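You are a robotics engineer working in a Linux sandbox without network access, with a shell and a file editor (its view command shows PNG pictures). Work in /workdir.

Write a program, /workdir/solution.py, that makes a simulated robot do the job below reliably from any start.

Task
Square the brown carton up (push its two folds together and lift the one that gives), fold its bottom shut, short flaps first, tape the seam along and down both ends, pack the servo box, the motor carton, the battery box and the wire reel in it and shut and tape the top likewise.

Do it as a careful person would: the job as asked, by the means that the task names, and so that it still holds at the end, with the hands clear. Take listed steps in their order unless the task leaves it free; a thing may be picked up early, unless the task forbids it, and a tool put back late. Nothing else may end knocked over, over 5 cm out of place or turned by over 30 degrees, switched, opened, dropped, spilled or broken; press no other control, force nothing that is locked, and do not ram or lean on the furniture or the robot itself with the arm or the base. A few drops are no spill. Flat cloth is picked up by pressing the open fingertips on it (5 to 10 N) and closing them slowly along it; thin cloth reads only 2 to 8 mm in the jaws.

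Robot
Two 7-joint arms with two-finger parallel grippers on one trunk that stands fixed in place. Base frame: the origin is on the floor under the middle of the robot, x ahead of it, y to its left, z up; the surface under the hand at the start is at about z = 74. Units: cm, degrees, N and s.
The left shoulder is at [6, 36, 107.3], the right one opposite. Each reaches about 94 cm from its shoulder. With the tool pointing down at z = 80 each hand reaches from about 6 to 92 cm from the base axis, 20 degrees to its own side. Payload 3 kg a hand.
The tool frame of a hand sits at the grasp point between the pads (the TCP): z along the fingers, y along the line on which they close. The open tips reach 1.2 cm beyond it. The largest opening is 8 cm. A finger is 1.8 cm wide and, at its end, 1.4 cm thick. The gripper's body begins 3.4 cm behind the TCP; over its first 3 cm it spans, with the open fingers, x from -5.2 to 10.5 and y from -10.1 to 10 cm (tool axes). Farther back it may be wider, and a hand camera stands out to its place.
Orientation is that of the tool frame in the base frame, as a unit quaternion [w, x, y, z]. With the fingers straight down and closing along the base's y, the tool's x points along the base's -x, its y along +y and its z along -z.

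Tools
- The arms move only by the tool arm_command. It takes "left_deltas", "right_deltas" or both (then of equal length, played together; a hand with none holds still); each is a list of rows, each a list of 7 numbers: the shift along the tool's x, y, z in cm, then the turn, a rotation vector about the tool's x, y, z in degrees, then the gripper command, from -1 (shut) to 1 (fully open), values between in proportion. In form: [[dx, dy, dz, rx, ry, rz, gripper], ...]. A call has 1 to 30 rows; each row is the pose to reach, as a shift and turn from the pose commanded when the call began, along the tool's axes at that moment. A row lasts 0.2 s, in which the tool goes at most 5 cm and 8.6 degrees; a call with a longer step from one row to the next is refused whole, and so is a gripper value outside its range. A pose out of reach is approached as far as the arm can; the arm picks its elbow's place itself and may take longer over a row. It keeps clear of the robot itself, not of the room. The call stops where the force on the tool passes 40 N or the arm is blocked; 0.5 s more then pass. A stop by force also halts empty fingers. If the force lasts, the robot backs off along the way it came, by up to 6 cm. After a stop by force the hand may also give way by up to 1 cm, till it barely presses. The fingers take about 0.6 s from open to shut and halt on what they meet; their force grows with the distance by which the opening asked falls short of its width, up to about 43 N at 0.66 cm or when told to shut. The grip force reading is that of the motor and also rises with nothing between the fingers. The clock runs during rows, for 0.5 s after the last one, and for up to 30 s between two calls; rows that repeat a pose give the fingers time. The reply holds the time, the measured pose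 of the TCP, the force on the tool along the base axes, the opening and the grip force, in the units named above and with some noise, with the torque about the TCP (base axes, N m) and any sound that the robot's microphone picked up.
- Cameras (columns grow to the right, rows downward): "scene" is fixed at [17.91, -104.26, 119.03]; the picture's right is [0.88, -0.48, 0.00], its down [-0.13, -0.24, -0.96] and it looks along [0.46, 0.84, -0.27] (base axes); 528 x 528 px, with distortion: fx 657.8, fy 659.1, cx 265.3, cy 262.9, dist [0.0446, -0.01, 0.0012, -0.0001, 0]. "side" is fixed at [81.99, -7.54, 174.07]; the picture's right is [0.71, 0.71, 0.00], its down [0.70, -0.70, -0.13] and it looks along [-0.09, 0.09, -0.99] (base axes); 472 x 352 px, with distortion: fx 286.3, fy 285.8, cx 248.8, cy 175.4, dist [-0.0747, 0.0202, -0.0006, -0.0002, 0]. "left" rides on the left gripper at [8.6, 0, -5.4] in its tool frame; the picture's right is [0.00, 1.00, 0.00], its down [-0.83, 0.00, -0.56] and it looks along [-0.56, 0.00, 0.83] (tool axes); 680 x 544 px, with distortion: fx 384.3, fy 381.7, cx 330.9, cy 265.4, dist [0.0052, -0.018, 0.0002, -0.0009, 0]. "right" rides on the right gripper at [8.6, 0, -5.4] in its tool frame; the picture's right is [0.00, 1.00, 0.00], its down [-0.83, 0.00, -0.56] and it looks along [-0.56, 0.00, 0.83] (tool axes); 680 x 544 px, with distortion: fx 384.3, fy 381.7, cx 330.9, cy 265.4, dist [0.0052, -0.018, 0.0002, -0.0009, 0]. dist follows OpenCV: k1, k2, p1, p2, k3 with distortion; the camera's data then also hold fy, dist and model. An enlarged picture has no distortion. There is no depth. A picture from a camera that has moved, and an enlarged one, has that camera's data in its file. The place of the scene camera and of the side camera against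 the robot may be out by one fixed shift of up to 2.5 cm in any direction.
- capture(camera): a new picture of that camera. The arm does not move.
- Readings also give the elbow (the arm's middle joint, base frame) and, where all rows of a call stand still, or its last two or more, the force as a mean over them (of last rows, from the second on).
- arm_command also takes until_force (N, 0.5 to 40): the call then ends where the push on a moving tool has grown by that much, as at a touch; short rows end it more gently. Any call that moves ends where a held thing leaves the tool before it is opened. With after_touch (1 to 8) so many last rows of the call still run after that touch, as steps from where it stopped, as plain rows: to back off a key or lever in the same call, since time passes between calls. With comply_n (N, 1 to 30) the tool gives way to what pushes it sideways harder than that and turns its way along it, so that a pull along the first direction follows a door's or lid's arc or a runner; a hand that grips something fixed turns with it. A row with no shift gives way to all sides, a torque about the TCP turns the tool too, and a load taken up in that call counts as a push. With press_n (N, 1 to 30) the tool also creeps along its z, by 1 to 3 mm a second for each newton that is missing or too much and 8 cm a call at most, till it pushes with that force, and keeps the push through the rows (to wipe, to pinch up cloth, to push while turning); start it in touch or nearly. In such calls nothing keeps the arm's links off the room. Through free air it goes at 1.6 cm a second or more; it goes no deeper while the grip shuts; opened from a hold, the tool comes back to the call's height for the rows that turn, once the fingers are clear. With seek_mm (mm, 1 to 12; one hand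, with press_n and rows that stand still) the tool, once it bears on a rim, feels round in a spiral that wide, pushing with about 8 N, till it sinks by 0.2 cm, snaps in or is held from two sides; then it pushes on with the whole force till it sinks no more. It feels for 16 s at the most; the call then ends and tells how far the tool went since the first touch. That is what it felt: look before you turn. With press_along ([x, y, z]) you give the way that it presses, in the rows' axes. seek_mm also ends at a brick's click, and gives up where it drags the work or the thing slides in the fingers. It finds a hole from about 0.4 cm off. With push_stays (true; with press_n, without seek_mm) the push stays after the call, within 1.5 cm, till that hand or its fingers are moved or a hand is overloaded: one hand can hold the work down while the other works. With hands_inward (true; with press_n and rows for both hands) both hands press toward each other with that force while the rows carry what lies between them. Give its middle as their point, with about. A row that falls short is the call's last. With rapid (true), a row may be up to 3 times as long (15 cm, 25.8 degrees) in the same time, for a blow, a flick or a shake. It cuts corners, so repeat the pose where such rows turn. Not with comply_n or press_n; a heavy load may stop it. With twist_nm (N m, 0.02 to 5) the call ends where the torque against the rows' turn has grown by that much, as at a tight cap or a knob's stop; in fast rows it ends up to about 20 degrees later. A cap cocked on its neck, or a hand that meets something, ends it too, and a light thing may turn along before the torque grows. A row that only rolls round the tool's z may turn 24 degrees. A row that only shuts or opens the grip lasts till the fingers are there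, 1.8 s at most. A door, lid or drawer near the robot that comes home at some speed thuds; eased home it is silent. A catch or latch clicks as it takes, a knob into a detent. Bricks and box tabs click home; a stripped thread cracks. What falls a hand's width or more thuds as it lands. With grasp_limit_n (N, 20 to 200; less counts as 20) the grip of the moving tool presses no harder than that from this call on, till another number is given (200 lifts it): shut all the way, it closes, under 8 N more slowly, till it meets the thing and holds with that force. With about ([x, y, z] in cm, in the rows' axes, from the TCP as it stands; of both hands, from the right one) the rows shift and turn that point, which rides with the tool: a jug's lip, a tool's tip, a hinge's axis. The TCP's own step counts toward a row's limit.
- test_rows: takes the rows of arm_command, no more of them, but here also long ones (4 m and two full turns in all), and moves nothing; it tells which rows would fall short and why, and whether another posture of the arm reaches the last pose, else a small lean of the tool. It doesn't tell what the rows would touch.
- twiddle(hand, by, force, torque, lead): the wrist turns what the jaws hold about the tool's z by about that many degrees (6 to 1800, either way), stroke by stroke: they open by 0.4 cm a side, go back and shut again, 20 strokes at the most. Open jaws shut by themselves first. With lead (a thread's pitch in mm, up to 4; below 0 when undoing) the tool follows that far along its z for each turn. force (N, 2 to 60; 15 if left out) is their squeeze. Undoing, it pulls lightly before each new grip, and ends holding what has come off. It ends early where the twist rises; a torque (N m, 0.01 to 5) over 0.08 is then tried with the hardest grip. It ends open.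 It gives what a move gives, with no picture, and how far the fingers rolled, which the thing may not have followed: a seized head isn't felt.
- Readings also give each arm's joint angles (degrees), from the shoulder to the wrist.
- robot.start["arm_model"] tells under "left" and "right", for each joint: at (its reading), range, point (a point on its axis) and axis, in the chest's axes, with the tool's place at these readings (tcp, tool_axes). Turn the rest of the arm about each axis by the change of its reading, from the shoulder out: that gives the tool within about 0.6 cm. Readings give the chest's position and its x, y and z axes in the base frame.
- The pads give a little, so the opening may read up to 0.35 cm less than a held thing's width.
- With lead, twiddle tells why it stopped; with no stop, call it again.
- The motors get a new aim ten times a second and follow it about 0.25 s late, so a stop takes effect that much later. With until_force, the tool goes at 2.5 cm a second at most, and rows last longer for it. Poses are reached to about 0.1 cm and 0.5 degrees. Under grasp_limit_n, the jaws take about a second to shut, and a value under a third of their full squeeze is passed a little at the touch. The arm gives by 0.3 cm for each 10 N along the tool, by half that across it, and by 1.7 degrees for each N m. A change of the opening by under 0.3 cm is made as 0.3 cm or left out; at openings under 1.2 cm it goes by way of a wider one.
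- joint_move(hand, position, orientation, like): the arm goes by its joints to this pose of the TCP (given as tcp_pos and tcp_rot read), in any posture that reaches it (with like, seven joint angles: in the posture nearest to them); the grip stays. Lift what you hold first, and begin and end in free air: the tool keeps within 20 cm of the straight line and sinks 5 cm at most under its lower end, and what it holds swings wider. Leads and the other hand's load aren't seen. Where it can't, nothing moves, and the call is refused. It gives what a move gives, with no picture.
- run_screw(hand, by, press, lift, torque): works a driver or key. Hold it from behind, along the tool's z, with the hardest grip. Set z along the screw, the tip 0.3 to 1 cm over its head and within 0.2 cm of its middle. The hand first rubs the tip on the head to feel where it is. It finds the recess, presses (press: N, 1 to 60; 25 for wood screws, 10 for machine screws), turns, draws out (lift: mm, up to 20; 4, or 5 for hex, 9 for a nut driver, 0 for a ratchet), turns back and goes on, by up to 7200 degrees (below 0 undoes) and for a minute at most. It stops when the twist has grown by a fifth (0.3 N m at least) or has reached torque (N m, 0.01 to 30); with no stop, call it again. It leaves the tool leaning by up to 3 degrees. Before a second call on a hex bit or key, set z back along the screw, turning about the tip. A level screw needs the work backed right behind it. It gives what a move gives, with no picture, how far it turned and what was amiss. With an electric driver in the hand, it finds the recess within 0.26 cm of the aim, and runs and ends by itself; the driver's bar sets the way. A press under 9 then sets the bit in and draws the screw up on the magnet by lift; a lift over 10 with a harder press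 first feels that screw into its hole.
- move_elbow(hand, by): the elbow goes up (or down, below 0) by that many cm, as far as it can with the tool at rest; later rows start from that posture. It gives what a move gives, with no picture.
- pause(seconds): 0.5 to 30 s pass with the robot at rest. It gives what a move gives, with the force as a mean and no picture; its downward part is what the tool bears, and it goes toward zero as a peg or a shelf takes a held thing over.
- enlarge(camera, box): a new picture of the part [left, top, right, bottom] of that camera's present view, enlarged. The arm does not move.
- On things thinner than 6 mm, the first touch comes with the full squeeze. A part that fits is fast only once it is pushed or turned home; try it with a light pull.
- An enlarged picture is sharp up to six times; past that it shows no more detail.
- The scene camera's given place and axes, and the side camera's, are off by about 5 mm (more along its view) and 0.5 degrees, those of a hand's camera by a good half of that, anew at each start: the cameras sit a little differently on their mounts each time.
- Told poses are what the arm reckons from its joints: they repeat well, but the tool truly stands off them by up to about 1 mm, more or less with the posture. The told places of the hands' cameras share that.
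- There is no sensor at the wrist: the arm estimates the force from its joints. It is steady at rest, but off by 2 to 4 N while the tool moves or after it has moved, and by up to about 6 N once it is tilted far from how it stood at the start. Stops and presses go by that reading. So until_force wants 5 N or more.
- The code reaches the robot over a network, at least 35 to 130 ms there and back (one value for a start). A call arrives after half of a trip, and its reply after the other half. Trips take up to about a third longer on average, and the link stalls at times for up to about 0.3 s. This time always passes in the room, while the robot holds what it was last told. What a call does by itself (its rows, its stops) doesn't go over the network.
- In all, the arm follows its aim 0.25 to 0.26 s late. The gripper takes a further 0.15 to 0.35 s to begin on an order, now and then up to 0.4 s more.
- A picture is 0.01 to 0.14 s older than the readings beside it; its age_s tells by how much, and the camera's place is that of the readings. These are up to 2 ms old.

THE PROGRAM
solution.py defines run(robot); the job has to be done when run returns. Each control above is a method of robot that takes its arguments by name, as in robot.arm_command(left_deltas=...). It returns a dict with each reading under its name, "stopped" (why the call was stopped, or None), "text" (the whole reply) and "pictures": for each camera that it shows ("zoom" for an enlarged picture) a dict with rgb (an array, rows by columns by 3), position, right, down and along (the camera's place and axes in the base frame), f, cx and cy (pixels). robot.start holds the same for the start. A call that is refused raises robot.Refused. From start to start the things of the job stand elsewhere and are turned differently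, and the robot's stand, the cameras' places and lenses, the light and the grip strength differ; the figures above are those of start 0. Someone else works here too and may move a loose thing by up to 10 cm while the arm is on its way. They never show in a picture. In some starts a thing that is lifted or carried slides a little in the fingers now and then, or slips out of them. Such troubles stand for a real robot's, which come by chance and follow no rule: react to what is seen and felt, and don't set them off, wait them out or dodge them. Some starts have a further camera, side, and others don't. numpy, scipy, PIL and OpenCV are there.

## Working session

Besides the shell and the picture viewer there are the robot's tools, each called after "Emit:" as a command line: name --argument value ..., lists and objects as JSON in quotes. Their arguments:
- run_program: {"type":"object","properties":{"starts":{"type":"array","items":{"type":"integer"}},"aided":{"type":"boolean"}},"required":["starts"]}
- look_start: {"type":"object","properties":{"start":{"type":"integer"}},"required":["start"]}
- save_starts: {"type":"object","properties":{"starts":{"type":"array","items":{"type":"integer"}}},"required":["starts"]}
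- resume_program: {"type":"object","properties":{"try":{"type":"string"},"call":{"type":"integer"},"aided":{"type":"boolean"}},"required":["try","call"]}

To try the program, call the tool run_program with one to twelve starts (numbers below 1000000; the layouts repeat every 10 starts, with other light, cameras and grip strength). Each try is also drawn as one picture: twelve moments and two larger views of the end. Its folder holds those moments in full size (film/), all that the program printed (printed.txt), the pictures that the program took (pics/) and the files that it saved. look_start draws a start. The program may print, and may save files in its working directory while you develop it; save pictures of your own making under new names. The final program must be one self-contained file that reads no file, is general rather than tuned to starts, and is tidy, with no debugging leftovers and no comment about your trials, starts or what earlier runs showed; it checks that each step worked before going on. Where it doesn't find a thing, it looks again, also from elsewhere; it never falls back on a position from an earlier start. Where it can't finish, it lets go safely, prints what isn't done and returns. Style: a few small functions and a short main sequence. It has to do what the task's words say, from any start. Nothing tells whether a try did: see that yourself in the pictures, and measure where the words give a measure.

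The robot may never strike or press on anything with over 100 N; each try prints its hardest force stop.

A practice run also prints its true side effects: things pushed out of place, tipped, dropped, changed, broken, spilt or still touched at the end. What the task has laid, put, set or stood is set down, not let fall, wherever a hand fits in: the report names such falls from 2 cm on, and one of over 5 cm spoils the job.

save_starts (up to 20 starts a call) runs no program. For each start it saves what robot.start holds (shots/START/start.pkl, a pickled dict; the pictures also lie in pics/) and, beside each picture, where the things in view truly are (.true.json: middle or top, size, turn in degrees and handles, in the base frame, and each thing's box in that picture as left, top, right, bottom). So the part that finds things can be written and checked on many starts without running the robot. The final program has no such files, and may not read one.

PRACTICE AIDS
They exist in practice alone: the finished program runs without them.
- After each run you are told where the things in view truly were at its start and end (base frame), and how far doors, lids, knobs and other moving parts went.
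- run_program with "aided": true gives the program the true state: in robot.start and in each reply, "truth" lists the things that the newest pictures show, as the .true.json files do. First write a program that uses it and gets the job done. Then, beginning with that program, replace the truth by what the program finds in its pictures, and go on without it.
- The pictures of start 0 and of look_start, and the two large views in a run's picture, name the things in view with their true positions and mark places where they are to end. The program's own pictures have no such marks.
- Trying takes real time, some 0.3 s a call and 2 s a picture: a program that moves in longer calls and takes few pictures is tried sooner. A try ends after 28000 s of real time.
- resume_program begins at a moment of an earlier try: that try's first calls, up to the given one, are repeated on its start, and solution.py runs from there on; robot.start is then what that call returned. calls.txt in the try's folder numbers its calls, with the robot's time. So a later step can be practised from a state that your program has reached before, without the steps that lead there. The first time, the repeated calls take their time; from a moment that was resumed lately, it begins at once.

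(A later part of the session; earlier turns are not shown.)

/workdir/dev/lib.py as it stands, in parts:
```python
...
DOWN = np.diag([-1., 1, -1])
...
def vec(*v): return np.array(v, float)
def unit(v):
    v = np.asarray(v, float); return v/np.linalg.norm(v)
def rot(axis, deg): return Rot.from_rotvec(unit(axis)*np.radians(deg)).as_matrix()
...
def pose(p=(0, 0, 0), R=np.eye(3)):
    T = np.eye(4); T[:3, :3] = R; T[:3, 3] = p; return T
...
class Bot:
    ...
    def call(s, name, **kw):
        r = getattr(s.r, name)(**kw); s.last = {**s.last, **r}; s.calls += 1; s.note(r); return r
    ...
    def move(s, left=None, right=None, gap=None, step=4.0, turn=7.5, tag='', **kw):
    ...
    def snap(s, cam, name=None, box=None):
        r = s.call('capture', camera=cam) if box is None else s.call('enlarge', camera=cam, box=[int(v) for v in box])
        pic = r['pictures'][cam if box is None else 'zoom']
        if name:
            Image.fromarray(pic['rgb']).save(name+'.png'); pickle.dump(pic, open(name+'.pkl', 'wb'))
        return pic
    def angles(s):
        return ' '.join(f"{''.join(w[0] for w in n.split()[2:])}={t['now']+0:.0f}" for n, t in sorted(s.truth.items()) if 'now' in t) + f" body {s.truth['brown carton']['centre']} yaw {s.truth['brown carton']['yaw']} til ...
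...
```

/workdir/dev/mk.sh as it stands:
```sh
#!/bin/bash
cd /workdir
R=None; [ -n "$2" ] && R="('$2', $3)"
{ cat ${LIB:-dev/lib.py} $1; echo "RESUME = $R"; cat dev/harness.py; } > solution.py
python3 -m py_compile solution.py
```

Emit:
resume_program --try "012_start7" --call 20 --aided true

```text
start 7: the program ran to its end; ended at 36 s after 8 calls; force stops 1, the hardest at 40 N; side effects: none; picture: runs/013_start7/film.png
truly, at the start (base frame, cm): brown carton middle [71.0, 0.5, 74.2], turned -90.0 degrees; servo box middle [66.9, 36.7, 76.1], turned 76.0 degrees; brown carton inside top [66.5, 0.5, 81.8], turned -90.0 degrees; motor carton middle [69.9, 45.0, 75.9], turned 158.0 degrees; battery box middle [77.1, 33.4, 76.0], turned 67.0 degrees; wire reel middle [80.1, 41.9, 76.0], turned 72.0 degrees; brown carton back bottom flap middle [62.1, -14.5, 75.1], turned to 0.0 degrees (shut 90.0, open 0.0); brown carton front bottom flap middle [62.1, 0.5, 74.2], turned to 0.0 degrees (shut 90.0, open 0.0); brown carton left bottom flap middle [62.5, 4.0, 74.8], turned to 0.0 degrees (shut 90.0, open 0.0); brown carton right bottom flap middle [62.5, -18.0, 74.4], turned to -0.0 degrees (shut 90.0, open 0.0); brown carton back wall middle [71.0, -14.5, 75.1], turned to 178.0 degrees (shut 90.0, open 0.0); brown carton left wall middle [71.0, 4.0, 74.8], turned to 2.0 degrees (shut 90.0, open 0.0); brown carton right wall middle [71.0, -18.1, 74.4], turned to 2.0 degrees (shut 90.0, open 0.0); spares tray middle [73.5, 39.2, 74.6], turned 72.0 degrees; brown carton back top flap middle [79.9, -14.5, 75.1], turned to 0.0 degrees (shut 90.0, open 0.0); brown carton front top flap middle [79.9, 0.5, 74.2], turned to 0.0 degrees (shut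 90.0, open 0.0)
truly, at the end (base frame, cm): brown carton middle [64.0, 3.5, 74.2], turned -90.0 degrees; servo box middle [66.9, 36.7, 76.1], turned 76.0 degrees; brown carton inside top [59.5, 3.5, 81.8], turned -90.0 degrees; motor carton middle [69.9, 45.0, 75.9], turned 158.0 degrees; battery box middle [77.1, 33.4, 76.0], turned 67.0 degrees; wire reel middle [80.1, 41.9, 76.0], turned 72.0 degrees; brown carton right wall middle [64.0, -13.5, 78.9], turned to 38.6 degrees (shut 90.0, open 0.0); brown carton back wall middle [64.0, -8.2, 83.9], turned to 141.4 degrees (shut 90.0, open 0.0); brown carton right top flap middle [72.5, -13.5, 78.9], turned to -0.0 degrees (shut 90.0, open 0.0); brown carton right bottom flap middle [55.6, -13.5, 78.9], turned to -0.0 degrees (shut 90.0, open 0.0); brown carton back top flap middle [72.9, -8.2, 83.9], turned to 0.0 degrees (shut 90.0, open 0.0); brown carton back bottom flap middle [55.1, -8.2, 83.9], turned to 0.0 degrees (shut 90.0, open 0.0); brown carton left bottom flap middle [55.5, 8.7, 79.2], turned to 0.0 degrees (shut 90.0, open 0.0); red tape gun middle [72.0, -39.0, 76.9], turned 0.0 degrees; brown carton left wall middle [64.0, 8.8, 79.2], turned to 38.6 degrees (shut 90.0, open 0.0); brown carton front top flap middle [72.9, 3.5, 74.2], turned to 0.2 degrees (shut 90.0, open 0.0)
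truly, parts that move: brown carton back bottom flap turns from 90 (shut) to 0 (open) degrees: 0 at the start, 0 to 0 on the way, 0 at the end; brown carton front bottom flap turns from 90 (shut) to 0 (open) degrees: 0 at the start, 0 to 0.2 on the way, 0.2 at the end; brown carton left bottom flap turns from 90 (shut) to 0 (open) degrees: 0 at the start, 0 to 0 on the way, 0 at the end; brown carton right bottom flap turns from 90 (shut) to 0 (open) degrees: -0 at the start, -0 to -0 on the way, -0 at the end; brown carton back wall turns from 90 (shut) to 0 (open) degrees: 178 at the start, 89.2 to 178 on the way, 141.4 at the end; brown carton left wall turns from 90 (shut) to 0 (open) degrees: 2 at the start, 2 to 90.8 on the way, 38.6 at the end; brown carton right wall turns from 90 (shut) to 0 (open) degrees: 2 at the start, 2 to 90.8 on the way, 38.6 at the end; brown carton back top flap turns from 90 (shut) to 0 (open) degrees: 0 at the start, 0 to 0 on the way, 0 at the end
    82.2 0 [64.3, -6.6, 74.2] [13.0, 33.79, 139.12]
#21  R[64.4 -20.7 89.7] F[1 -2 24] g4.0 off 1.1,0
    84.1 0 [64.3, -6.6, 74.2] [13.1, 33.81, 139.1]
#23  R[64.4 -19.9 89.8] F[0 -2 26] g4.0 off 1.1,1
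    87.2 0 [64.3, -6.6, 74.2] [13.1, 33.81, 139.1]
#25  R[64.4 -19 89.8] F[3 0 23] g4.0 off 1.1,1
    90.8 0 [64.3, -6.6, 74.2] [13.1, 33.81, 139.1]
#27  R[64.2 -17.9 88.7] F[2 2 1] g4.0
    39.0 0 [64.0, 3.5, 74.2] [13.1, 33.81, 139.1]
```

```bash
cd /workdir; d=$(ls -d runs/* | tail -1); echo $d; cat $d/calls.txt | tr '\n' ';'
```

```text
runs/013_start7
1 4.0 s arm_command;2 5.8 s arm_command;3 7.2 s arm_command;4 8.9 s arm_command;5 11.5 s arm_command;6 13.0 s arm_command;7 13.1 s capture;8 14.3 s arm_command;9 16.0 s arm_command;10 17.9 s arm_command;11 21.6 s arm_command;12 21.6 s capture;13 25.0 s arm_command;14 25.1 s capture;15 26.2 s arm_command;16 26.2 s capture;17 28.0 s arm_command;18 28.9 s arm_command;19 31.0 s arm_command;20 31.1 s capture;21 32.1 s arm_command;22 32.2 s capture;23 33.3 s arm_command;24 33.4 s capture;25 34.5 s arm_command;26 34.6 s capture;27 35.9 s arm_command;28 36.0 s capture;
```

```bash
cd /workdir
cat > dev/e.py <<'E'
def carton_frame(b):
    t = b.truth['brown carton']
    return pose([*t['centre'][:2], 74], rot(Z, t['yaw']+90))
RL, RR = rot(Z, 90)@DOWN, rot(Z, -90)@DOWN
E = (0.9, 0, 1.2)
def state(b, n=None): b.snap('scene', n); print('   ', b.angles(), b.last['left_elbow'])
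def square(b, top=145):
    C = carton_frame(b)
    def tipat(p, R, tip=E): return C@pose(vec(*p)-R@vec(*tip), R)
    Rl, Rr = rot(X, -12)@RL, rot(X, 20)@RR
    b.quiet = True
    b.move(tipat((0, 0, 10), RL), tipat((0, -27, 10), RR), gap=4)
    b.move(tipat((0, 3, 2), RL), tipat((0, -20, 2), RR), gap=4)
    b.move(tipat((0, 3, .6), RL), tipat((0, -20, .8), RR), step=.4)
    b.move(tipat((-7, 6, .6), RL), tipat((-7, -17, .8), RR), step=.8)
    b.move(tipat((-7, 6, 4), RL), tipat((-7, -17, 4), RR)); state(b); C = carton_frame(b)
    b.move(tipat((0, 12, 3), Rl), tipat((0, -27, 2), Rr), gap=4)
    b.move(tipat((0, 12, .45), Rl), tipat((0, -27, .8), Rr), step=2)
    b.quiet = False
    def hands(th, d, rho=None, lift=None):
        rho = np.interp(th, [30, 90, 145], [0, 30, 42]) if rho is None else rho; al = th-rho
        H2 = vec(0, -11, .35+(np.interp(th, [8, 30], [.05, .8]) if lift is None else lift))
        H1 = H2+22*rot(X, rho)@Y; H3 = H2-15*rot(X, -al)@Y; dia = unit(H1-H3)
        return (tipat(H1-d*dia, rot(X, -max(np.interp(al, [10, 45, 60, 103], [12, 25, 38, 75]), 12))@RL),
                tipat(H3+d*dia, rot(X, np.interp(th, [10, 60], [20, 35]))@RR))
    sq = lambda a: np.interp(a, [10, 30, 90], [.9, .55, .35])
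    def sweep(ps, **kw): b.move([p[0] for p in ps], [p[1] for p in ps], **kw)
    sweep([hands(2, .9)], step=.3)
    for a0, a1 in [(2, 40), (40, 90), (90, 120), (120, top)]:
        sweep([hands(a, sq(a)) for a in np.linspace(a0, a1, 11)[1:]], step=1); state(b, f's{a1}')
    b.call('pause', seconds=3)
    sweep([hands(a, sq(a)) for a in np.linspace(top, 105, 11)[1:]], step=1); state(b)
    sweep([hands(105, .3, rho=r, lift=.2) for r in np.linspace(33, 15, 6)], step=1); state(b)
    sweep([hands(a, .3, rho=r, lift=.2) for a, r in zip(np.linspace(105, 85, 6), np.linspace(15, 3, 6))], step=.6); state(b)
    sweep([hands(85, -2, rho=4, lift=.2)], step=.6); state(b)
    b.call('pause', seconds=10); state(b, 'end')
def run(robot):
    b = Bot(robot)
    square(b)
E
dev/mk.sh dev/e.py
```

```text
(no output)
```

Emit:
run_program --starts '[7]' --aided true

```text
start 7: the program ran to its end; ended at 53 s after 28 calls; force stops 0; side effects: none; picture: runs/014_start7/film.png
truly, at the start (base frame, cm): brown carton middle [71.0, 0.5, 74.2], turned -90.0 degrees; servo box middle [66.9, 36.7, 76.1], turned 76.0 degrees; brown carton inside top [66.5, 0.5, 81.8], turned -90.0 degrees; motor carton middle [69.9, 45.0, 75.9], turned 158.0 degrees; battery box middle [77.1, 33.4, 76.0], turned 67.0 degrees; wire reel middle [80.1, 41.9, 76.0], turned 72.0 degrees; brown carton back bottom flap middle [62.1, -14.5, 75.1], turned to 0.0 degrees (shut 90.0, open 0.0); brown carton front bottom flap middle [62.1, 0.5, 74.2], turned to 0.0 degrees (shut 90.0, open 0.0); brown carton left bottom flap middle [62.5, 4.0, 74.8], turned to 0.0 degrees (shut 90.0, open 0.0); brown carton right bottom flap middle [62.5, -18.0, 74.4], turned to -0.0 degrees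 (shut 90.0, open 0.0); brown carton back wall middle [71.0, -14.5, 75.1], turned to 178.0 degrees (shut 90.0, open 0.0); brown carton left wall middle [71.0, 4.0, 74.8], turned to 2.0 degrees (shut 90.0, open 0.0); brown carton right wall middle [71.0, -18.1, 74.4], turned to 2.0 degrees (shut 90.0, open 0.0); spares tray middle [73.5, 39.2, 74.6], turned 72.0 degrees; brown carton back top flap middle [79.9, -14.5, 75.1], turned to 0.0 degrees (shut 90.0, open 0.0); brown carton front top flap middle [79.9, 0.5, 74.2], turned to 0.0 degrees (shut 90.0, open 0.0)
truly, at the end (base frame, cm): brown carton middle [64.0, 3.2, 74.2], turned -90.0 degrees; servo box middle [66.9, 36.7, 76.1], turned 76.0 degrees; brown carton inside top [59.5, 3.3, 81.8], turned -90.0 degrees; motor carton middle [69.9, 45.0, 75.9], turned 158.0 degrees; battery box middle [77.1, 33.4, 76.0], turned 67.0 degrees; wire reel middle [80.1, 41.9, 76.0], turned 72.0 degrees; brown carton left wall middle [64.0, 13.7, 81.9], turned to 84.5 degrees (shut 90.0, open 0.0); brown carton right wall middle [63.9, -8.7, 81.8], turned to 84.5 degrees (shut 90.0, open 0.0); brown carton left top flap middle [72.5, 13.7, 81.9], turned to 0.0 degrees (shut 90.0, open 0.0); brown carton left bottom flap middle [55.5, 13.7, 81.9], turned to 0.0 degrees (shut 90.0, open 0.0); brown carton right top flap middle [72.4, -8.7, 81.8], turned to -0.0 degrees (shut 90.0, open 0.0); brown carton right bottom flap middle [55.4, -8.6, 81.8], turned to 0.0 degrees (shut 90.0, open 0.0); brown carton back wall middle [64.0, 1.8, 89.5], turned to 95.5 degrees (shut 90.0, open 0.0); brown carton front top flap middle [72.9, 3.2, 74.2], turned to 0.1 degrees (shut 90.0, open 0.0); brown carton front bottom flap middle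 [55.1, 3.3, 74.2], turned to 0.1 degrees (shut 90.0, open 0.0); brown carton back top flap middle [72.9, 1.8, 89.5], turned to 0.0 degrees (shut 90.0, open 0.0)
truly, parts that move: brown carton back bottom flap turns from 90 (shut) to 0 (open) degrees: 0 at the start, 0 to 0 on the way, 0 at the end; brown carton front bottom flap turns from 90 (shut) to 0 (open) degrees: 0 at the start, 0 to 0.1 on the way, 0.1 at the end; brown carton left bottom flap turns from 90 (shut) to 0 (open) degrees: 0 at the start, 0 to 0 on the way, 0 at the end; brown carton right bottom flap turns from 90 (shut) to 0 (open) degrees: -0 at the start, -0 to -0 on the way, 0 at the end; brown carton back wall turns from 90 (shut) to 0 (open) degrees: 178 at the start, 45 to 178 on the way, 95.5 at the end; brown carton left wall turns from 90 (shut) to 0 (open) degrees: 2 at the start, 2 to 135.1 on the way, 84.5 at the end; brown carton right wall turns from 90 (shut) to 0 (open) degrees: 2 at the start, 2 to 135.1 on the way, 84.5 at the end; brown carton back top flap turns from 90 (shut) to 0 (open) degrees: 0 at the start, 0 to 0 on the way, 0 at the end
    bbf=0 btf=0 bw=178 fbf=0 ftf=0 lbf=0 ltf=0 lw=2 rbf=0 rtf=0 rw=2 body [64.1, 3.4, 74.2] yaw -90.0 tilt 0 [28.29, 20.91, 125.81]
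#9  L[64.2 15.4 75.4] F[-1 16 1] g4.0 off 0.8,1 R[64.3 -23.8 75.8] F[2 -12 1] g4.0 off 0.8,0
#10  L[64.2 15.3 77.9] F[0 4 -1] g4.0 R[64.1 -20.9 84.2] F[2 -3 2] g4.0
    bbf=0 btf=0 bw=135 fbf=0 ftf=0 lbf=0 ltf=0 lw=45 rbf=0 rtf=0 rw=45 body [64.0, 3.1, 75.5] yaw -90.0 tilt 7 [31.2, 30.32, 127.21]
#12  L[64.2 12.6 86.6] F[-1 1 -3] g4.0 R[64.1 -16.2 88.5] F[2 0 0] g4.0
    bbf=0 btf=0 bw=87 fbf=0 ftf=0 lbf=0 ltf=0 lw=93 rbf=0 rtf=0 rw=93 body [64.1, 1.8, 80.3] yaw -90.0 tilt 31 [28.61, 33.61, 130.68]
#14  L[64.1 11.2 88.2] F[-1 2 -2] g4.0 R[64.1 -10.3 90.5] F[2 -1 1] g4.0
    bbf=0 btf=0 bw=56 fbf=0 ftf=0 lbf=0 ltf=0 lw=124 rbf=0 rtf=0 rw=124 body [64.0, 1.1, 81.5] yaw -90.0 tilt 38 [29.91, 36.91, 129.59]
#16  L[64.6 11.7 89.2] F[-2 32 -2] g4.0 off 2.0,1 R[64.6 -6.9 90.3] F[4 -29 1] g4.0 off 1.6,1
    bbf=0 btf=0 bw=45 fbf=0 ftf=0 lbf=0 ltf=0 lw=135 rbf=0 rtf=0 rw=135 body [64.5, 2.3, 82.0] yaw -90.0 tilt 43 [31.41, 40.01, 127.38]
#19  L[64.2 11.9 87.4] F[-1 1 0] g4.0 R[64.1 -13.4 89.8] F[2 2 0] g4.0
    bbf=0 btf=0 bw=71 fbf=0 ftf=0 lbf=0 ltf=0 lw=109 rbf=0 rtf=0 rw=109 body [64.0, 1.4, 80.8] yaw -90.0 tilt 35 [29.18, 35.3, 130.3]
#21  L[64.2 14.9 80.1] F[-1 1 -2] g4.0 R[64.1 -8.7 90] F[2 1 4] g4.0
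    bbf=0 btf=0 bw=72 fbf=0 ftf=0 lbf=0 ltf=0 lw=108 rbf=0 rtf=0 rw=108 body [64.0, 2.9, 77.2] yaw -90.0 tilt 16 [33.69, 39.79, 124.09]
#23  L[64.2 15.7 75.9] F[-1 1 3] g4.0 R[64.1 -10.9 89.8] F[2 2 4] g4.0
    bbf=0 btf=0 bw=92 fbf=0 ftf=0 lbf=0 ltf=0 lw=88 rbf=0 rtf=0 rw=88 body [64.0, 3.3, 75.0] yaw -90.0 tilt 4 [34.7, 38.72, 122.6]
#25  L[64.2 17 75.7] F[-1 -9 14] g4.0 off 0.9,1 R[64.1 -13.1 90.8] F[2 2 2] g4.0
    bbf=0 btf=0 bw=96 fbf=0 ftf=0 lbf=0 ltf=0 lw=84 rbf=0 rtf=0 rw=84 body [64.0, 3.2, 74.2] yaw -90.0 tilt 0 [34.59, 38.72, 122.89]
    bbf=0 btf=0 bw=96 fbf=0 ftf=0 lbf=0 ltf=0 lw=84 rbf=0 rtf=0 rw=84 body [64.0, 3.2, 74.2] yaw -90.0 tilt 0 [34.59, 38.72, 122.89]
```

```bash
cd /workdir && ls && ls dev runs && cat dev/lib.py && cat dev/e.py && cat dev/harness.py dev/mk.sh
```

```text
__pycache__
dev
pics
runs
shots
solution.py
start0
tmp
dev:
e.py
e1.py
g1.py
g2.py
g3.py
harness.py
kin.py
lib.py
lib0.py
mk.sh
mont.py

runs:
002_start0
003_start0
004_start4
005_start4
006_start7
007_start7
008_start7
009_start7
010_start7
011_start7
012_start7
013_start7
014_start7
import numpy as np, cv2, os, sys, pickle
from scipy.spatial.transform import Rotation as Rot
from PIL import Image
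np.set_printoptions(precision=2, suppress=True, linewidth=200, formatter={'float': lambda v: f'{round(v, 2)+0:g}'})
X, Y, Z = np.eye(3)
DOWN = np.diag([-1., 1, -1])
HANDS = ('left', 'right')
def vec(*v): return np.array(v, float)
def unit(v):
    v = np.asarray(v, float); return v/np.linalg.norm(v)
def rot(axis, deg): return Rot.from_rotvec(unit(axis)*np.radians(deg)).as_matrix()
def rotvec(R): return Rot.from_matrix(R).as_rotvec(degrees=True)
def axes(z, x):
    z = unit(z); x = unit(x - z*(z@x)); return np.column_stack([x, np.cross(z, x), z])
def pose(p=(0, 0, 0), R=np.eye(3)):
    T = np.eye(4); T[:3, :3] = R; T[:3, 3] = p; return T
def at(T, p): return np.asarray(p, float)@T[:3, :3].T + T[:3, 3]
inv = np.linalg.inv
def shifted(T, d): return pose(d)@T
def blend(A, B, t):
    w = rotvec(A[:3, :3].T@B[:3, :3])
    return pose(A[:3, 3]*(1-t)+B[:3, 3]*t, A[:3, :3]@Rot.from_rotvec(w*t, degrees=True).as_matrix())
def apart(A, B): return np.linalg.norm(A[:3, 3]-B[:3, 3]), np.linalg.norm(rotvec(A[:3, :3].T@B[:3, :3]))
def project(pic, P):
    d = np.atleast_2d(P)-pic['position']
    x = d@pic['right']/(d@pic['along']); y = d@pic['down']/(d@pic['along'])
    k1, k2, p1, p2, k3 = pic.get('dist', np.zeros(5)); r2 = x*x+y*y
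    f = 1+k1*r2+k2*r2**2+k3*r2**3
    xd = x*f+2*p1*x*y+p2*(r2+2*x*x); yd = y*f+p1*(r2+2*y*y)+2*p2*x*y
    return np.column_stack([pic['cx']+pic['f']*xd, pic['cy']+pic.get('fy', pic['f'])*yd])
def rays(pic, uv):
    K = np.array([[pic['f'], 0, pic['cx']], [0, pic.get('fy', pic['f']), pic['cy']], [0, 0, 1]], float)
    n = cv2.undistortPoints(np.asarray(uv, float).reshape(-1, 1, 2), K, np.asarray(pic.get('dist', np.zeros(5)), float)).reshape(-1, 2)
    return n[:, :1]*pic['right']+n[:, 1:]*pic['down']+pic['along']
def onz(pic, uv, z):
    d = rays(pic, uv); return pic['position']+d*((z-pic['position'][2])/d[:, 2])[:, None]
KNOWN = None
class Bot:
    def __init__(s, robot):
        s.r = robot; s.last = robot.start; s.calls = 0; s.truth = {}; s.quiet = False
        s.aim = {h: s.tcp(h) for h in HANDS}
        s.gap = {h: s.last[h+'_finger_gap'] if s.last[h+'_gripper_force'] < 5 else 0 for h in HANDS}
        s.note(robot.start)
    def note(s, r):
        for t in r.get('truth') or []: s.truth[t['name']] = t
    def call(s, name, **kw):
        r = getattr(s.r, name)(**kw); s.last = {**s.last, **r}; s.calls += 1; s.note(r); return r
    def tcp(s, h):
        q = s.last[h+'_tcp_rot']
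        return pose(s.last[h+'_tcp_pos'], Rot.from_quat([q[1], q[2], q[3], q[0]]).as_matrix())
    def force(s, h): return np.array(s.last[h+'_force'], float)
    def move(s, left=None, right=None, gap=None, step=4.0, turn=7.5, tag='', **kw):
        ways = {h: [w] if isinstance(w, np.ndarray) else list(w) for h, w in zip(HANDS, (left, right)) if w is not None}
        n = max(map(len, ways.values()))
        ways = {h: [s.aim[h]]+w+w[-1:]*(n-len(w)) for h, w in ways.items()}
        if gap is not None:
            for h in ways: s.gap[h] = gap[h] if isinstance(gap, dict) else gap
        rows = []
        for i in range(n):
            k = int(max(1, *(np.ceil(np.max(np.divide(apart(w[i], w[i+1]), (step, turn)))-1e-6) for w in ways.values())))
            rows += [{h: blend(w[i], w[i+1], (j+1)/k) for h, w in ways.items()} for j in range(k)]
        for i in range(0, len(rows), 30):
            part = rows[i:i+30]; args = {}
            for h in ways:
                rel = [inv(s.aim[h])@r[h] for r in part]
                args[h+'_deltas'] = [[*map(float, T[:3, 3]), *map(float, rotvec(T[:3, :3])), s.gap[h]/4-1] for T in rel]
            r = s.call('arm_command', **args, **kw)
            extra = [l[:260] for l in r['text'].split('\n') if not l.startswith(('left_', 'right_', 'time_s', 'chest', 'left joints allow', 'right joints allow', 'stops so far'))]
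            reset = 'now the measured' in r['text'] or 'out of reach' in r['text']
            ok = not r['stopped'] and not reset
            msg = ''
            for h in ways:
                d, a = apart(part[-1][h], s.tcp(h))
                lost = d > 1+0.08*np.linalg.norm(s.force(h))
                if lost and ok: print('LOST?', r['text'])
                s.aim[h] = s.tcp(h) if not ok or lost or 'press_n' in kw or 'comply_n' in kw else part[-1][h]
                msg += f" {h[0].upper()}{s.tcp(h)[:3, 3].round(1)} F{s.force(h).round(0)} g{r[h+'_finger_gap']:.1f}" + (f" off {d:.1f},{a:.0f}" if d > .3 or a > 1.5 else '')
            if not s.quiet or not ok: print(f"#{s.calls} {tag}{msg}", *extra)
            if not ok: return False
        return True
    def go(s, h, T, **kw): return s.move(**{h: T}, **kw)
    def grip(s, h, gap, **kw): return s.go(h, s.aim[h], gap=gap, **kw)
    def snap(s, cam, name=None, box=None):
        r = s.call('capture', camera=cam) if box is None else s.call('enlarge', camera=cam, box=[int(v) for v in box])
        pic = r['pictures'][cam if box is None else 'zoom']
        if name:
            Image.fromarray(pic['rgb']).save(name+'.png'); pickle.dump(pic, open(name+'.pkl', 'wb'))
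        return pic
    def angles(s):
        return ' '.join(f"{''.join(w[0] for w in n.split()[2:])}={t['now']+0:.0f}" for n, t in sorted(s.truth.items()) if 'now' in t) + f" body {s.truth['brown carton']['centre']} yaw {s.truth['brown carton']['yaw']} tilt {s.truth['brown carton']['tilt']}"
def zoom_at(b, pic, cam, P, half, name):
    u, v = project(pic, P)[0]; h, w = pic['rgb'].shape[:2]
    u = np.clip(u, half, w-half); v = np.clip(v, half, h-half)
    return b.snap(cam, name, [u-half, v-half, u+half, v+half])
def carton_frame(b):
    t = b.truth['brown carton']
    return pose([*t['centre'][:2], 74], rot(Z, t['yaw']+90))
RL, RR = rot(Z, 90)@DOWN, rot(Z, -90)@DOWN
E = (0.9, 0, 1.2)
def state(b, n=None): b.snap('scene', n); print('   ', b.angles(), b.last['left_elbow'])
def square(b, top=145):
    C = carton_frame(b)
    def tipat(p, R, tip=E): return C@pose(vec(*p)-R@vec(*tip), R)
    Rl, Rr = rot(X, -12)@RL, rot(X, 20)@RR
    b.quiet = True
    b.move(tipat((0, 0, 10), RL), tipat((0, -27, 10), RR), gap=4)
    b.move(tipat((0, 3, 2), RL), tipat((0, -20, 2), RR), gap=4)
    b.move(tipat((0, 3, .6), RL), tipat((0, -20, .8), RR), step=.4)
    b.move(tipat((-7, 6, .6), RL), tipat((-7, -17, .8), RR), step=.8)
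    b.move(tipat((-7, 6, 4), RL), tipat((-7, -17, 4), RR)); state(b); C = carton_frame(b)
    b.move(tipat((0, 12, 3), Rl), tipat((0, -27, 2), Rr), gap=4)
    b.move(tipat((0, 12, .45), Rl), tipat((0, -27, .8), Rr), step=2)
    b.quiet = False
    def hands(th, d, rho=None, lift=None):
        rho = np.interp(th, [30, 90, 145], [0, 30, 42]) if rho is None else rho; al = th-rho
        H2 = vec(0, -11, .35+(np.interp(th, [8, 30], [.05, .8]) if lift is None else lift))
        H1 = H2+22*rot(X, rho)@Y; H3 = H2-15*rot(X, -al)@Y; dia = unit(H1-H3)
        return (tipat(H1-d*dia, rot(X, -max(np.interp(al, [10, 45, 60, 103], [12, 25, 38, 75]), 12))@RL),
                tipat(H3+d*dia, rot(X, np.interp(th, [10, 60], [20, 35]))@RR))
    sq = lambda a: np.interp(a, [10, 30, 90], [.9, .55, .35])
    def sweep(ps, **kw): b.move([p[0] for p in ps], [p[1] for p in ps], **kw)
    sweep([hands(2, .9)], step=.3)
    for a0, a1 in [(2, 40), (40, 90), (90, 120), (120, top)]:
        sweep([hands(a, sq(a)) for a in np.linspace(a0, a1, 11)[1:]], step=1); state(b, f's{a1}')
    b.call('pause', seconds=3)
    sweep([hands(a, sq(a)) for a in np.linspace(top, 105, 11)[1:]], step=1); state(b)
    sweep([hands(105, .3, rho=r, lift=.2) for r in np.linspace(33, 15, 6)], step=1); state(b)
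    sweep([hands(a, .3, rho=r, lift=.2) for a, r in zip(np.linspace(105, 85, 6), np.linspace(15, 3, 6))], step=.6); state(b)
    sweep([hands(85, -2, rho=4, lift=.2)], step=.6); state(b)
    b.call('pause', seconds=10); state(b, 'end')
def run(robot):
    b = Bot(robot)
    square(b)

class Recorder:
    def __init__(s, robot, old):
        s._r = robot; s._old = old; s._log = [old[0] if old else ('start', {}, robot.start)]
        s.start = s._log[0][2]; s.Refused = robot.Refused; s._out = sys.stdout
        if len(old) > 1: sys.stdout = open('replayed.txt', 'w')
    def __getattr__(s, name):
        def f(**kw):
            i = len(s._log)
            if i < len(s._old):
                n, k, r = s._old[i]
                assert n == name, ('replay differs', i, n, name)
                if name == 'arm_command':
                    for key in ('left_deltas', 'right_deltas'):
                        if (key in k) != (key in kw) or key in k and np.abs(np.array(k[key][-1])-kw[key][-1]).max() > .3: print('replay rows differ at', i, file=s._out)
                if i == len(s._old)-1: sys.stdout = s._out
            else:
                try: r = getattr(s._r, name)(**kw)
                except s.Refused as e: r = ('refused', str(e))
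            s._log.append((name, kw, r))
            if isinstance(r, tuple): raise s.Refused(r[1])
            return r
        return f
_run = run
def run(robot):
    old = pickle.load(open(f'../{RESUME[0]}/log.pkl', 'rb'))[:RESUME[1]+1] if RESUME else []
    rec = Recorder(robot, old)
    try: _run(rec)
    finally:
        sys.stdout = rec._out
        pickle.dump(rec._log, open('log.pkl', 'wb'))
#!/bin/bash
cd /workdir
R=None; [ -n "$2" ] && R="('$2', $3)"
{ cat ${LIB:-dev/lib.py} $1; echo "RESUME = $R"; cat dev/harness.py; } > solution.py
python3 -m py_compile solution.py
```

```bash
cd /workdir && cat dev/kin.py dev/mont.py && ls runs/014_start7 runs/014_start7/* | head -60 && cat runs/014_start7/printed.txt | tail -60
```

```text
import numpy as np, pickle
from scipy.spatial.transform import Rotation as Rot
M = pickle.load(open('/workdir/shots/0/start.pkl', 'rb'))['arm_model']
CH = np.array([0, 0, 107.3])
def fk(h, q):
    m = M[h]; R = np.eye(3); p = np.zeros(3); pts = []; ax = []
    for a, c, d in zip(np.array(m['axis']), np.array(m['point']), np.radians(np.array(q)-m['at'])):
        a = a/np.linalg.norm(a); pts.append(R@c+p+CH); ax.append(R@a)
        K = np.array([[0, -a[2], a[1]], [a[2], 0, -a[0]], [-a[1], a[0], 0]])
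        r = np.eye(3)+np.sin(d)*K+(1-np.cos(d))*K@K
        p = R@(c-r@c)+p; R = R@r
    T = np.eye(4); T[:3, :3] = R@Rot.from_matrix(np.array(m['tool_axes']).T).as_matrix(); T[:3, 3] = R@m['tcp']+p+CH
    return T, np.array(pts), np.array(ax)
def jac(T, pts, ax): return np.vstack([np.cross(ax, T[:3, 3]-pts).T/100, ax.T])
def err(T, G): return np.r_[(G[:3, 3]-T[:3, 3])/100, Rot.from_matrix(G[:3, :3]@T[:3, :3].T).as_rotvec()]
LIM = np.array(M['right']['range'], float)
def ik(h, G, q, n=60, null=None):
    q = np.array(q, float)
    for i in range(n):
        T, pts, ax = fk(h, q); J = jac(T, pts, ax); e = err(T, G)
        if np.abs(e).max() < 1e-4 and (null is None or i > n-10): break
        s = np.abs(e).max(); e = e*min(1, .08/max(s, 1e-9))
        dq = J.T@np.linalg.solve(J@J.T+1e-4*np.eye(6), e)
        if null is not None and i < n-10:
            N = np.linalg.svd(J)[2][-1]; dq = dq+N*np.clip(N@np.radians(null(q)), -.05, .05)
        q = np.clip(q+np.degrees(dq), LIM[:, 0], LIM[:, 1])
    T, pts, ax = fk(h, q); e = err(T, G)
    return q, np.linalg.norm(e[:3])*100+np.degrees(np.linalg.norm(e[3:]))/5, pts
def family(h, G, tries=60, seed=0):
    rs = np.random.RandomState(seed); out = []
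    for _ in range(tries):
        q0 = np.array([0, 30, 0, 90, 0, 70, -45])+rs.randn(7)*[40, 25, 50, 20, 60, 30, 90]
        q, e, pts = ik(h, G, np.clip(q0, LIM[:, 0], LIM[:, 1]), 120)
        if e < .2: out.append((q, pts))
    return out
def margin(q): return min((q-LIM[:, 0]).min(), (LIM[:, 1]-q).min())
import sys
from PIL import Image
out=sys.argv[1]; cols=int(sys.argv[2]); w=int(sys.argv[3]); fs=sys.argv[4:]
ims=[Image.open(f).convert('RGB') for f in fs]
ims=[im.resize((w,int(im.height*w/im.width)),Image.LANCZOS) for im in ims]
h=max(im.height for im in ims)
W=Image.new('RGB',(w*cols,h*((len(ims)+cols-1)//cols)))
for i,im in enumerate(ims): W.paste(im,((i%cols)*w,(i//cols)*h))
W.save(out)
runs/014_start7/calls.txt
runs/014_start7/end.pkl
runs/014_start7/end.png
runs/014_start7/film.png
runs/014_start7/log.pkl
runs/014_start7/printed.txt
runs/014_start7/s120.pkl
runs/014_start7/s120.png
runs/014_start7/s145.pkl
runs/014_start7/s145.png
runs/014_start7/s40.pkl
runs/014_start7/s40.png
runs/014_start7/s90.pkl
runs/014_start7/s90.png
runs/014_start7/solution.py

runs/014_start7:
calls.txt
end.pkl
end.png
film
film.png
log.pkl
pics
printed.txt
s120.pkl
s120.png
s145.pkl
s145.png
s40.pkl
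s40.png
s90.pkl
s90.png
solution.py

runs/014_start7/film:
00_0s.png
01_6s.png
02_11s.png
03_20s.png
04_23s.png
05_26s.png
06_35s.png
07_35s.png
08_40s.png
09_42s.png
10_53s.png
11_53s.png

runs/014_start7/pics:
000_left.json
000_left.png
000_right.json
000_right.png
000_scene.json
000_scene.png
000_side.json
000_side.png
008_scene.json
008_scene.png
    bbf=0 btf=0 bw=178 fbf=0 ftf=0 lbf=0 ltf=0 lw=2 rbf=0 rtf=0 rw=2 body [64.1, 3.4, 74.2] yaw -90.0 tilt 0 [28.29, 20.91, 125.81]
#9  L[64.2 15.4 75.4] F[-1 16 1] g4.0 off 0.8,1 R[64.3 -23.8 75.8] F[2 -12 1] g4.0 off 0.8,0
#10  L[64.2 15.3 77.9] F[0 4 -1] g4.0 R[64.1 -20.9 84.2] F[2 -3 2] g4.0
    bbf=0 btf=0 bw=135 fbf=0 ftf=0 lbf=0 ltf=0 lw=45 rbf=0 rtf=0 rw=45 body [64.0, 3.1, 75.5] yaw -90.0 tilt 7 [31.2, 30.32, 127.21]
#12  L[64.2 12.6 86.6] F[-1 1 -3] g4.0 R[64.1 -16.2 88.5] F[2 0 0] g4.0
    bbf=0 btf=0 bw=87 fbf=0 ftf=0 lbf=0 ltf=0 lw=93 rbf=0 rtf=0 rw=93 body [64.1, 1.8, 80.3] yaw -90.0 tilt 31 [28.61, 33.61, 130.68]
#14  L[64.1 11.2 88.2] F[-1 2 -2] g4.0 R[64.1 -10.3 90.5] F[2 -1 1] g4.0
    bbf=0 btf=0 bw=56 fbf=0 ftf=0 lbf=0 ltf=0 lw=124 rbf=0 rtf=0 rw=124 body [64.0, 1.1, 81.5] yaw -90.0 tilt 38 [29.91, 36.91, 129.59]
#16  L[64.6 11.7 89.2] F[-2 32 -2] g4.0 off 2.0,1 R[64.6 -6.9 90.3] F[4 -29 1] g4.0 off 1.6,1
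    bbf=0 btf=0 bw=45 fbf=0 ftf=0 lbf=0 ltf=0 lw=135 rbf=0 rtf=0 rw=135 body [64.5, 2.3, 82.0] yaw -90.0 tilt 43 [31.41, 40.01, 127.38]
#19  L[64.2 11.9 87.4] F[-1 1 0] g4.0 R[64.1 -13.4 89.8] F[2 2 0] g4.0
    bbf=0 btf=0 bw=71 fbf=0 ftf=0 lbf=0 ltf=0 lw=109 rbf=0 rtf=0 rw=109 body [64.0, 1.4, 80.8] yaw -90.0 tilt 35 [29.18, 35.3, 130.3]
#21  L[64.2 14.9 80.1] F[-1 1 -2] g4.0 R[64.1 -8.7 90] F[2 1 4] g4.0
    bbf=0 btf=0 bw=72 fbf=0 ftf=0 lbf=0 ltf=0 lw=108 rbf=0 rtf=0 rw=108 body [64.0, 2.9, 77.2] yaw -90.0 tilt 16 [33.69, 39.79, 124.09]
#23  L[64.2 15.7 75.9] F[-1 1 3] g4.0 R[64.1 -10.9 89.8] F[2 2 4] g4.0
    bbf=0 btf=0 bw=92 fbf=0 ftf=0 lbf=0 ltf=0 lw=88 rbf=0 rtf=0 rw=88 body [64.0, 3.3, 75.0] yaw -90.0 tilt 4 [34.7, 38.72, 122.6]
#25  L[64.2 17 75.7] F[-1 -9 14] g4.0 off 0.9,1 R[64.1 -13.1 90.8] F[2 2 2] g4.0
    bbf=0 btf=0 bw=96 fbf=0 ftf=0 lbf=0 ltf=0 lw=84 rbf=0 rtf=0 rw=84 body [64.0, 3.2, 74.2] yaw -90.0 tilt 0 [34.59, 38.72, 122.89]
    bbf=0 btf=0 bw=96 fbf=0 ftf=0 lbf=0 ltf=0 lw=84 rbf=0 rtf=0 rw=84 body [64.0, 3.2, 74.2] yaw -90.0 tilt 0 [34.59, 38.72, 122.89]
```

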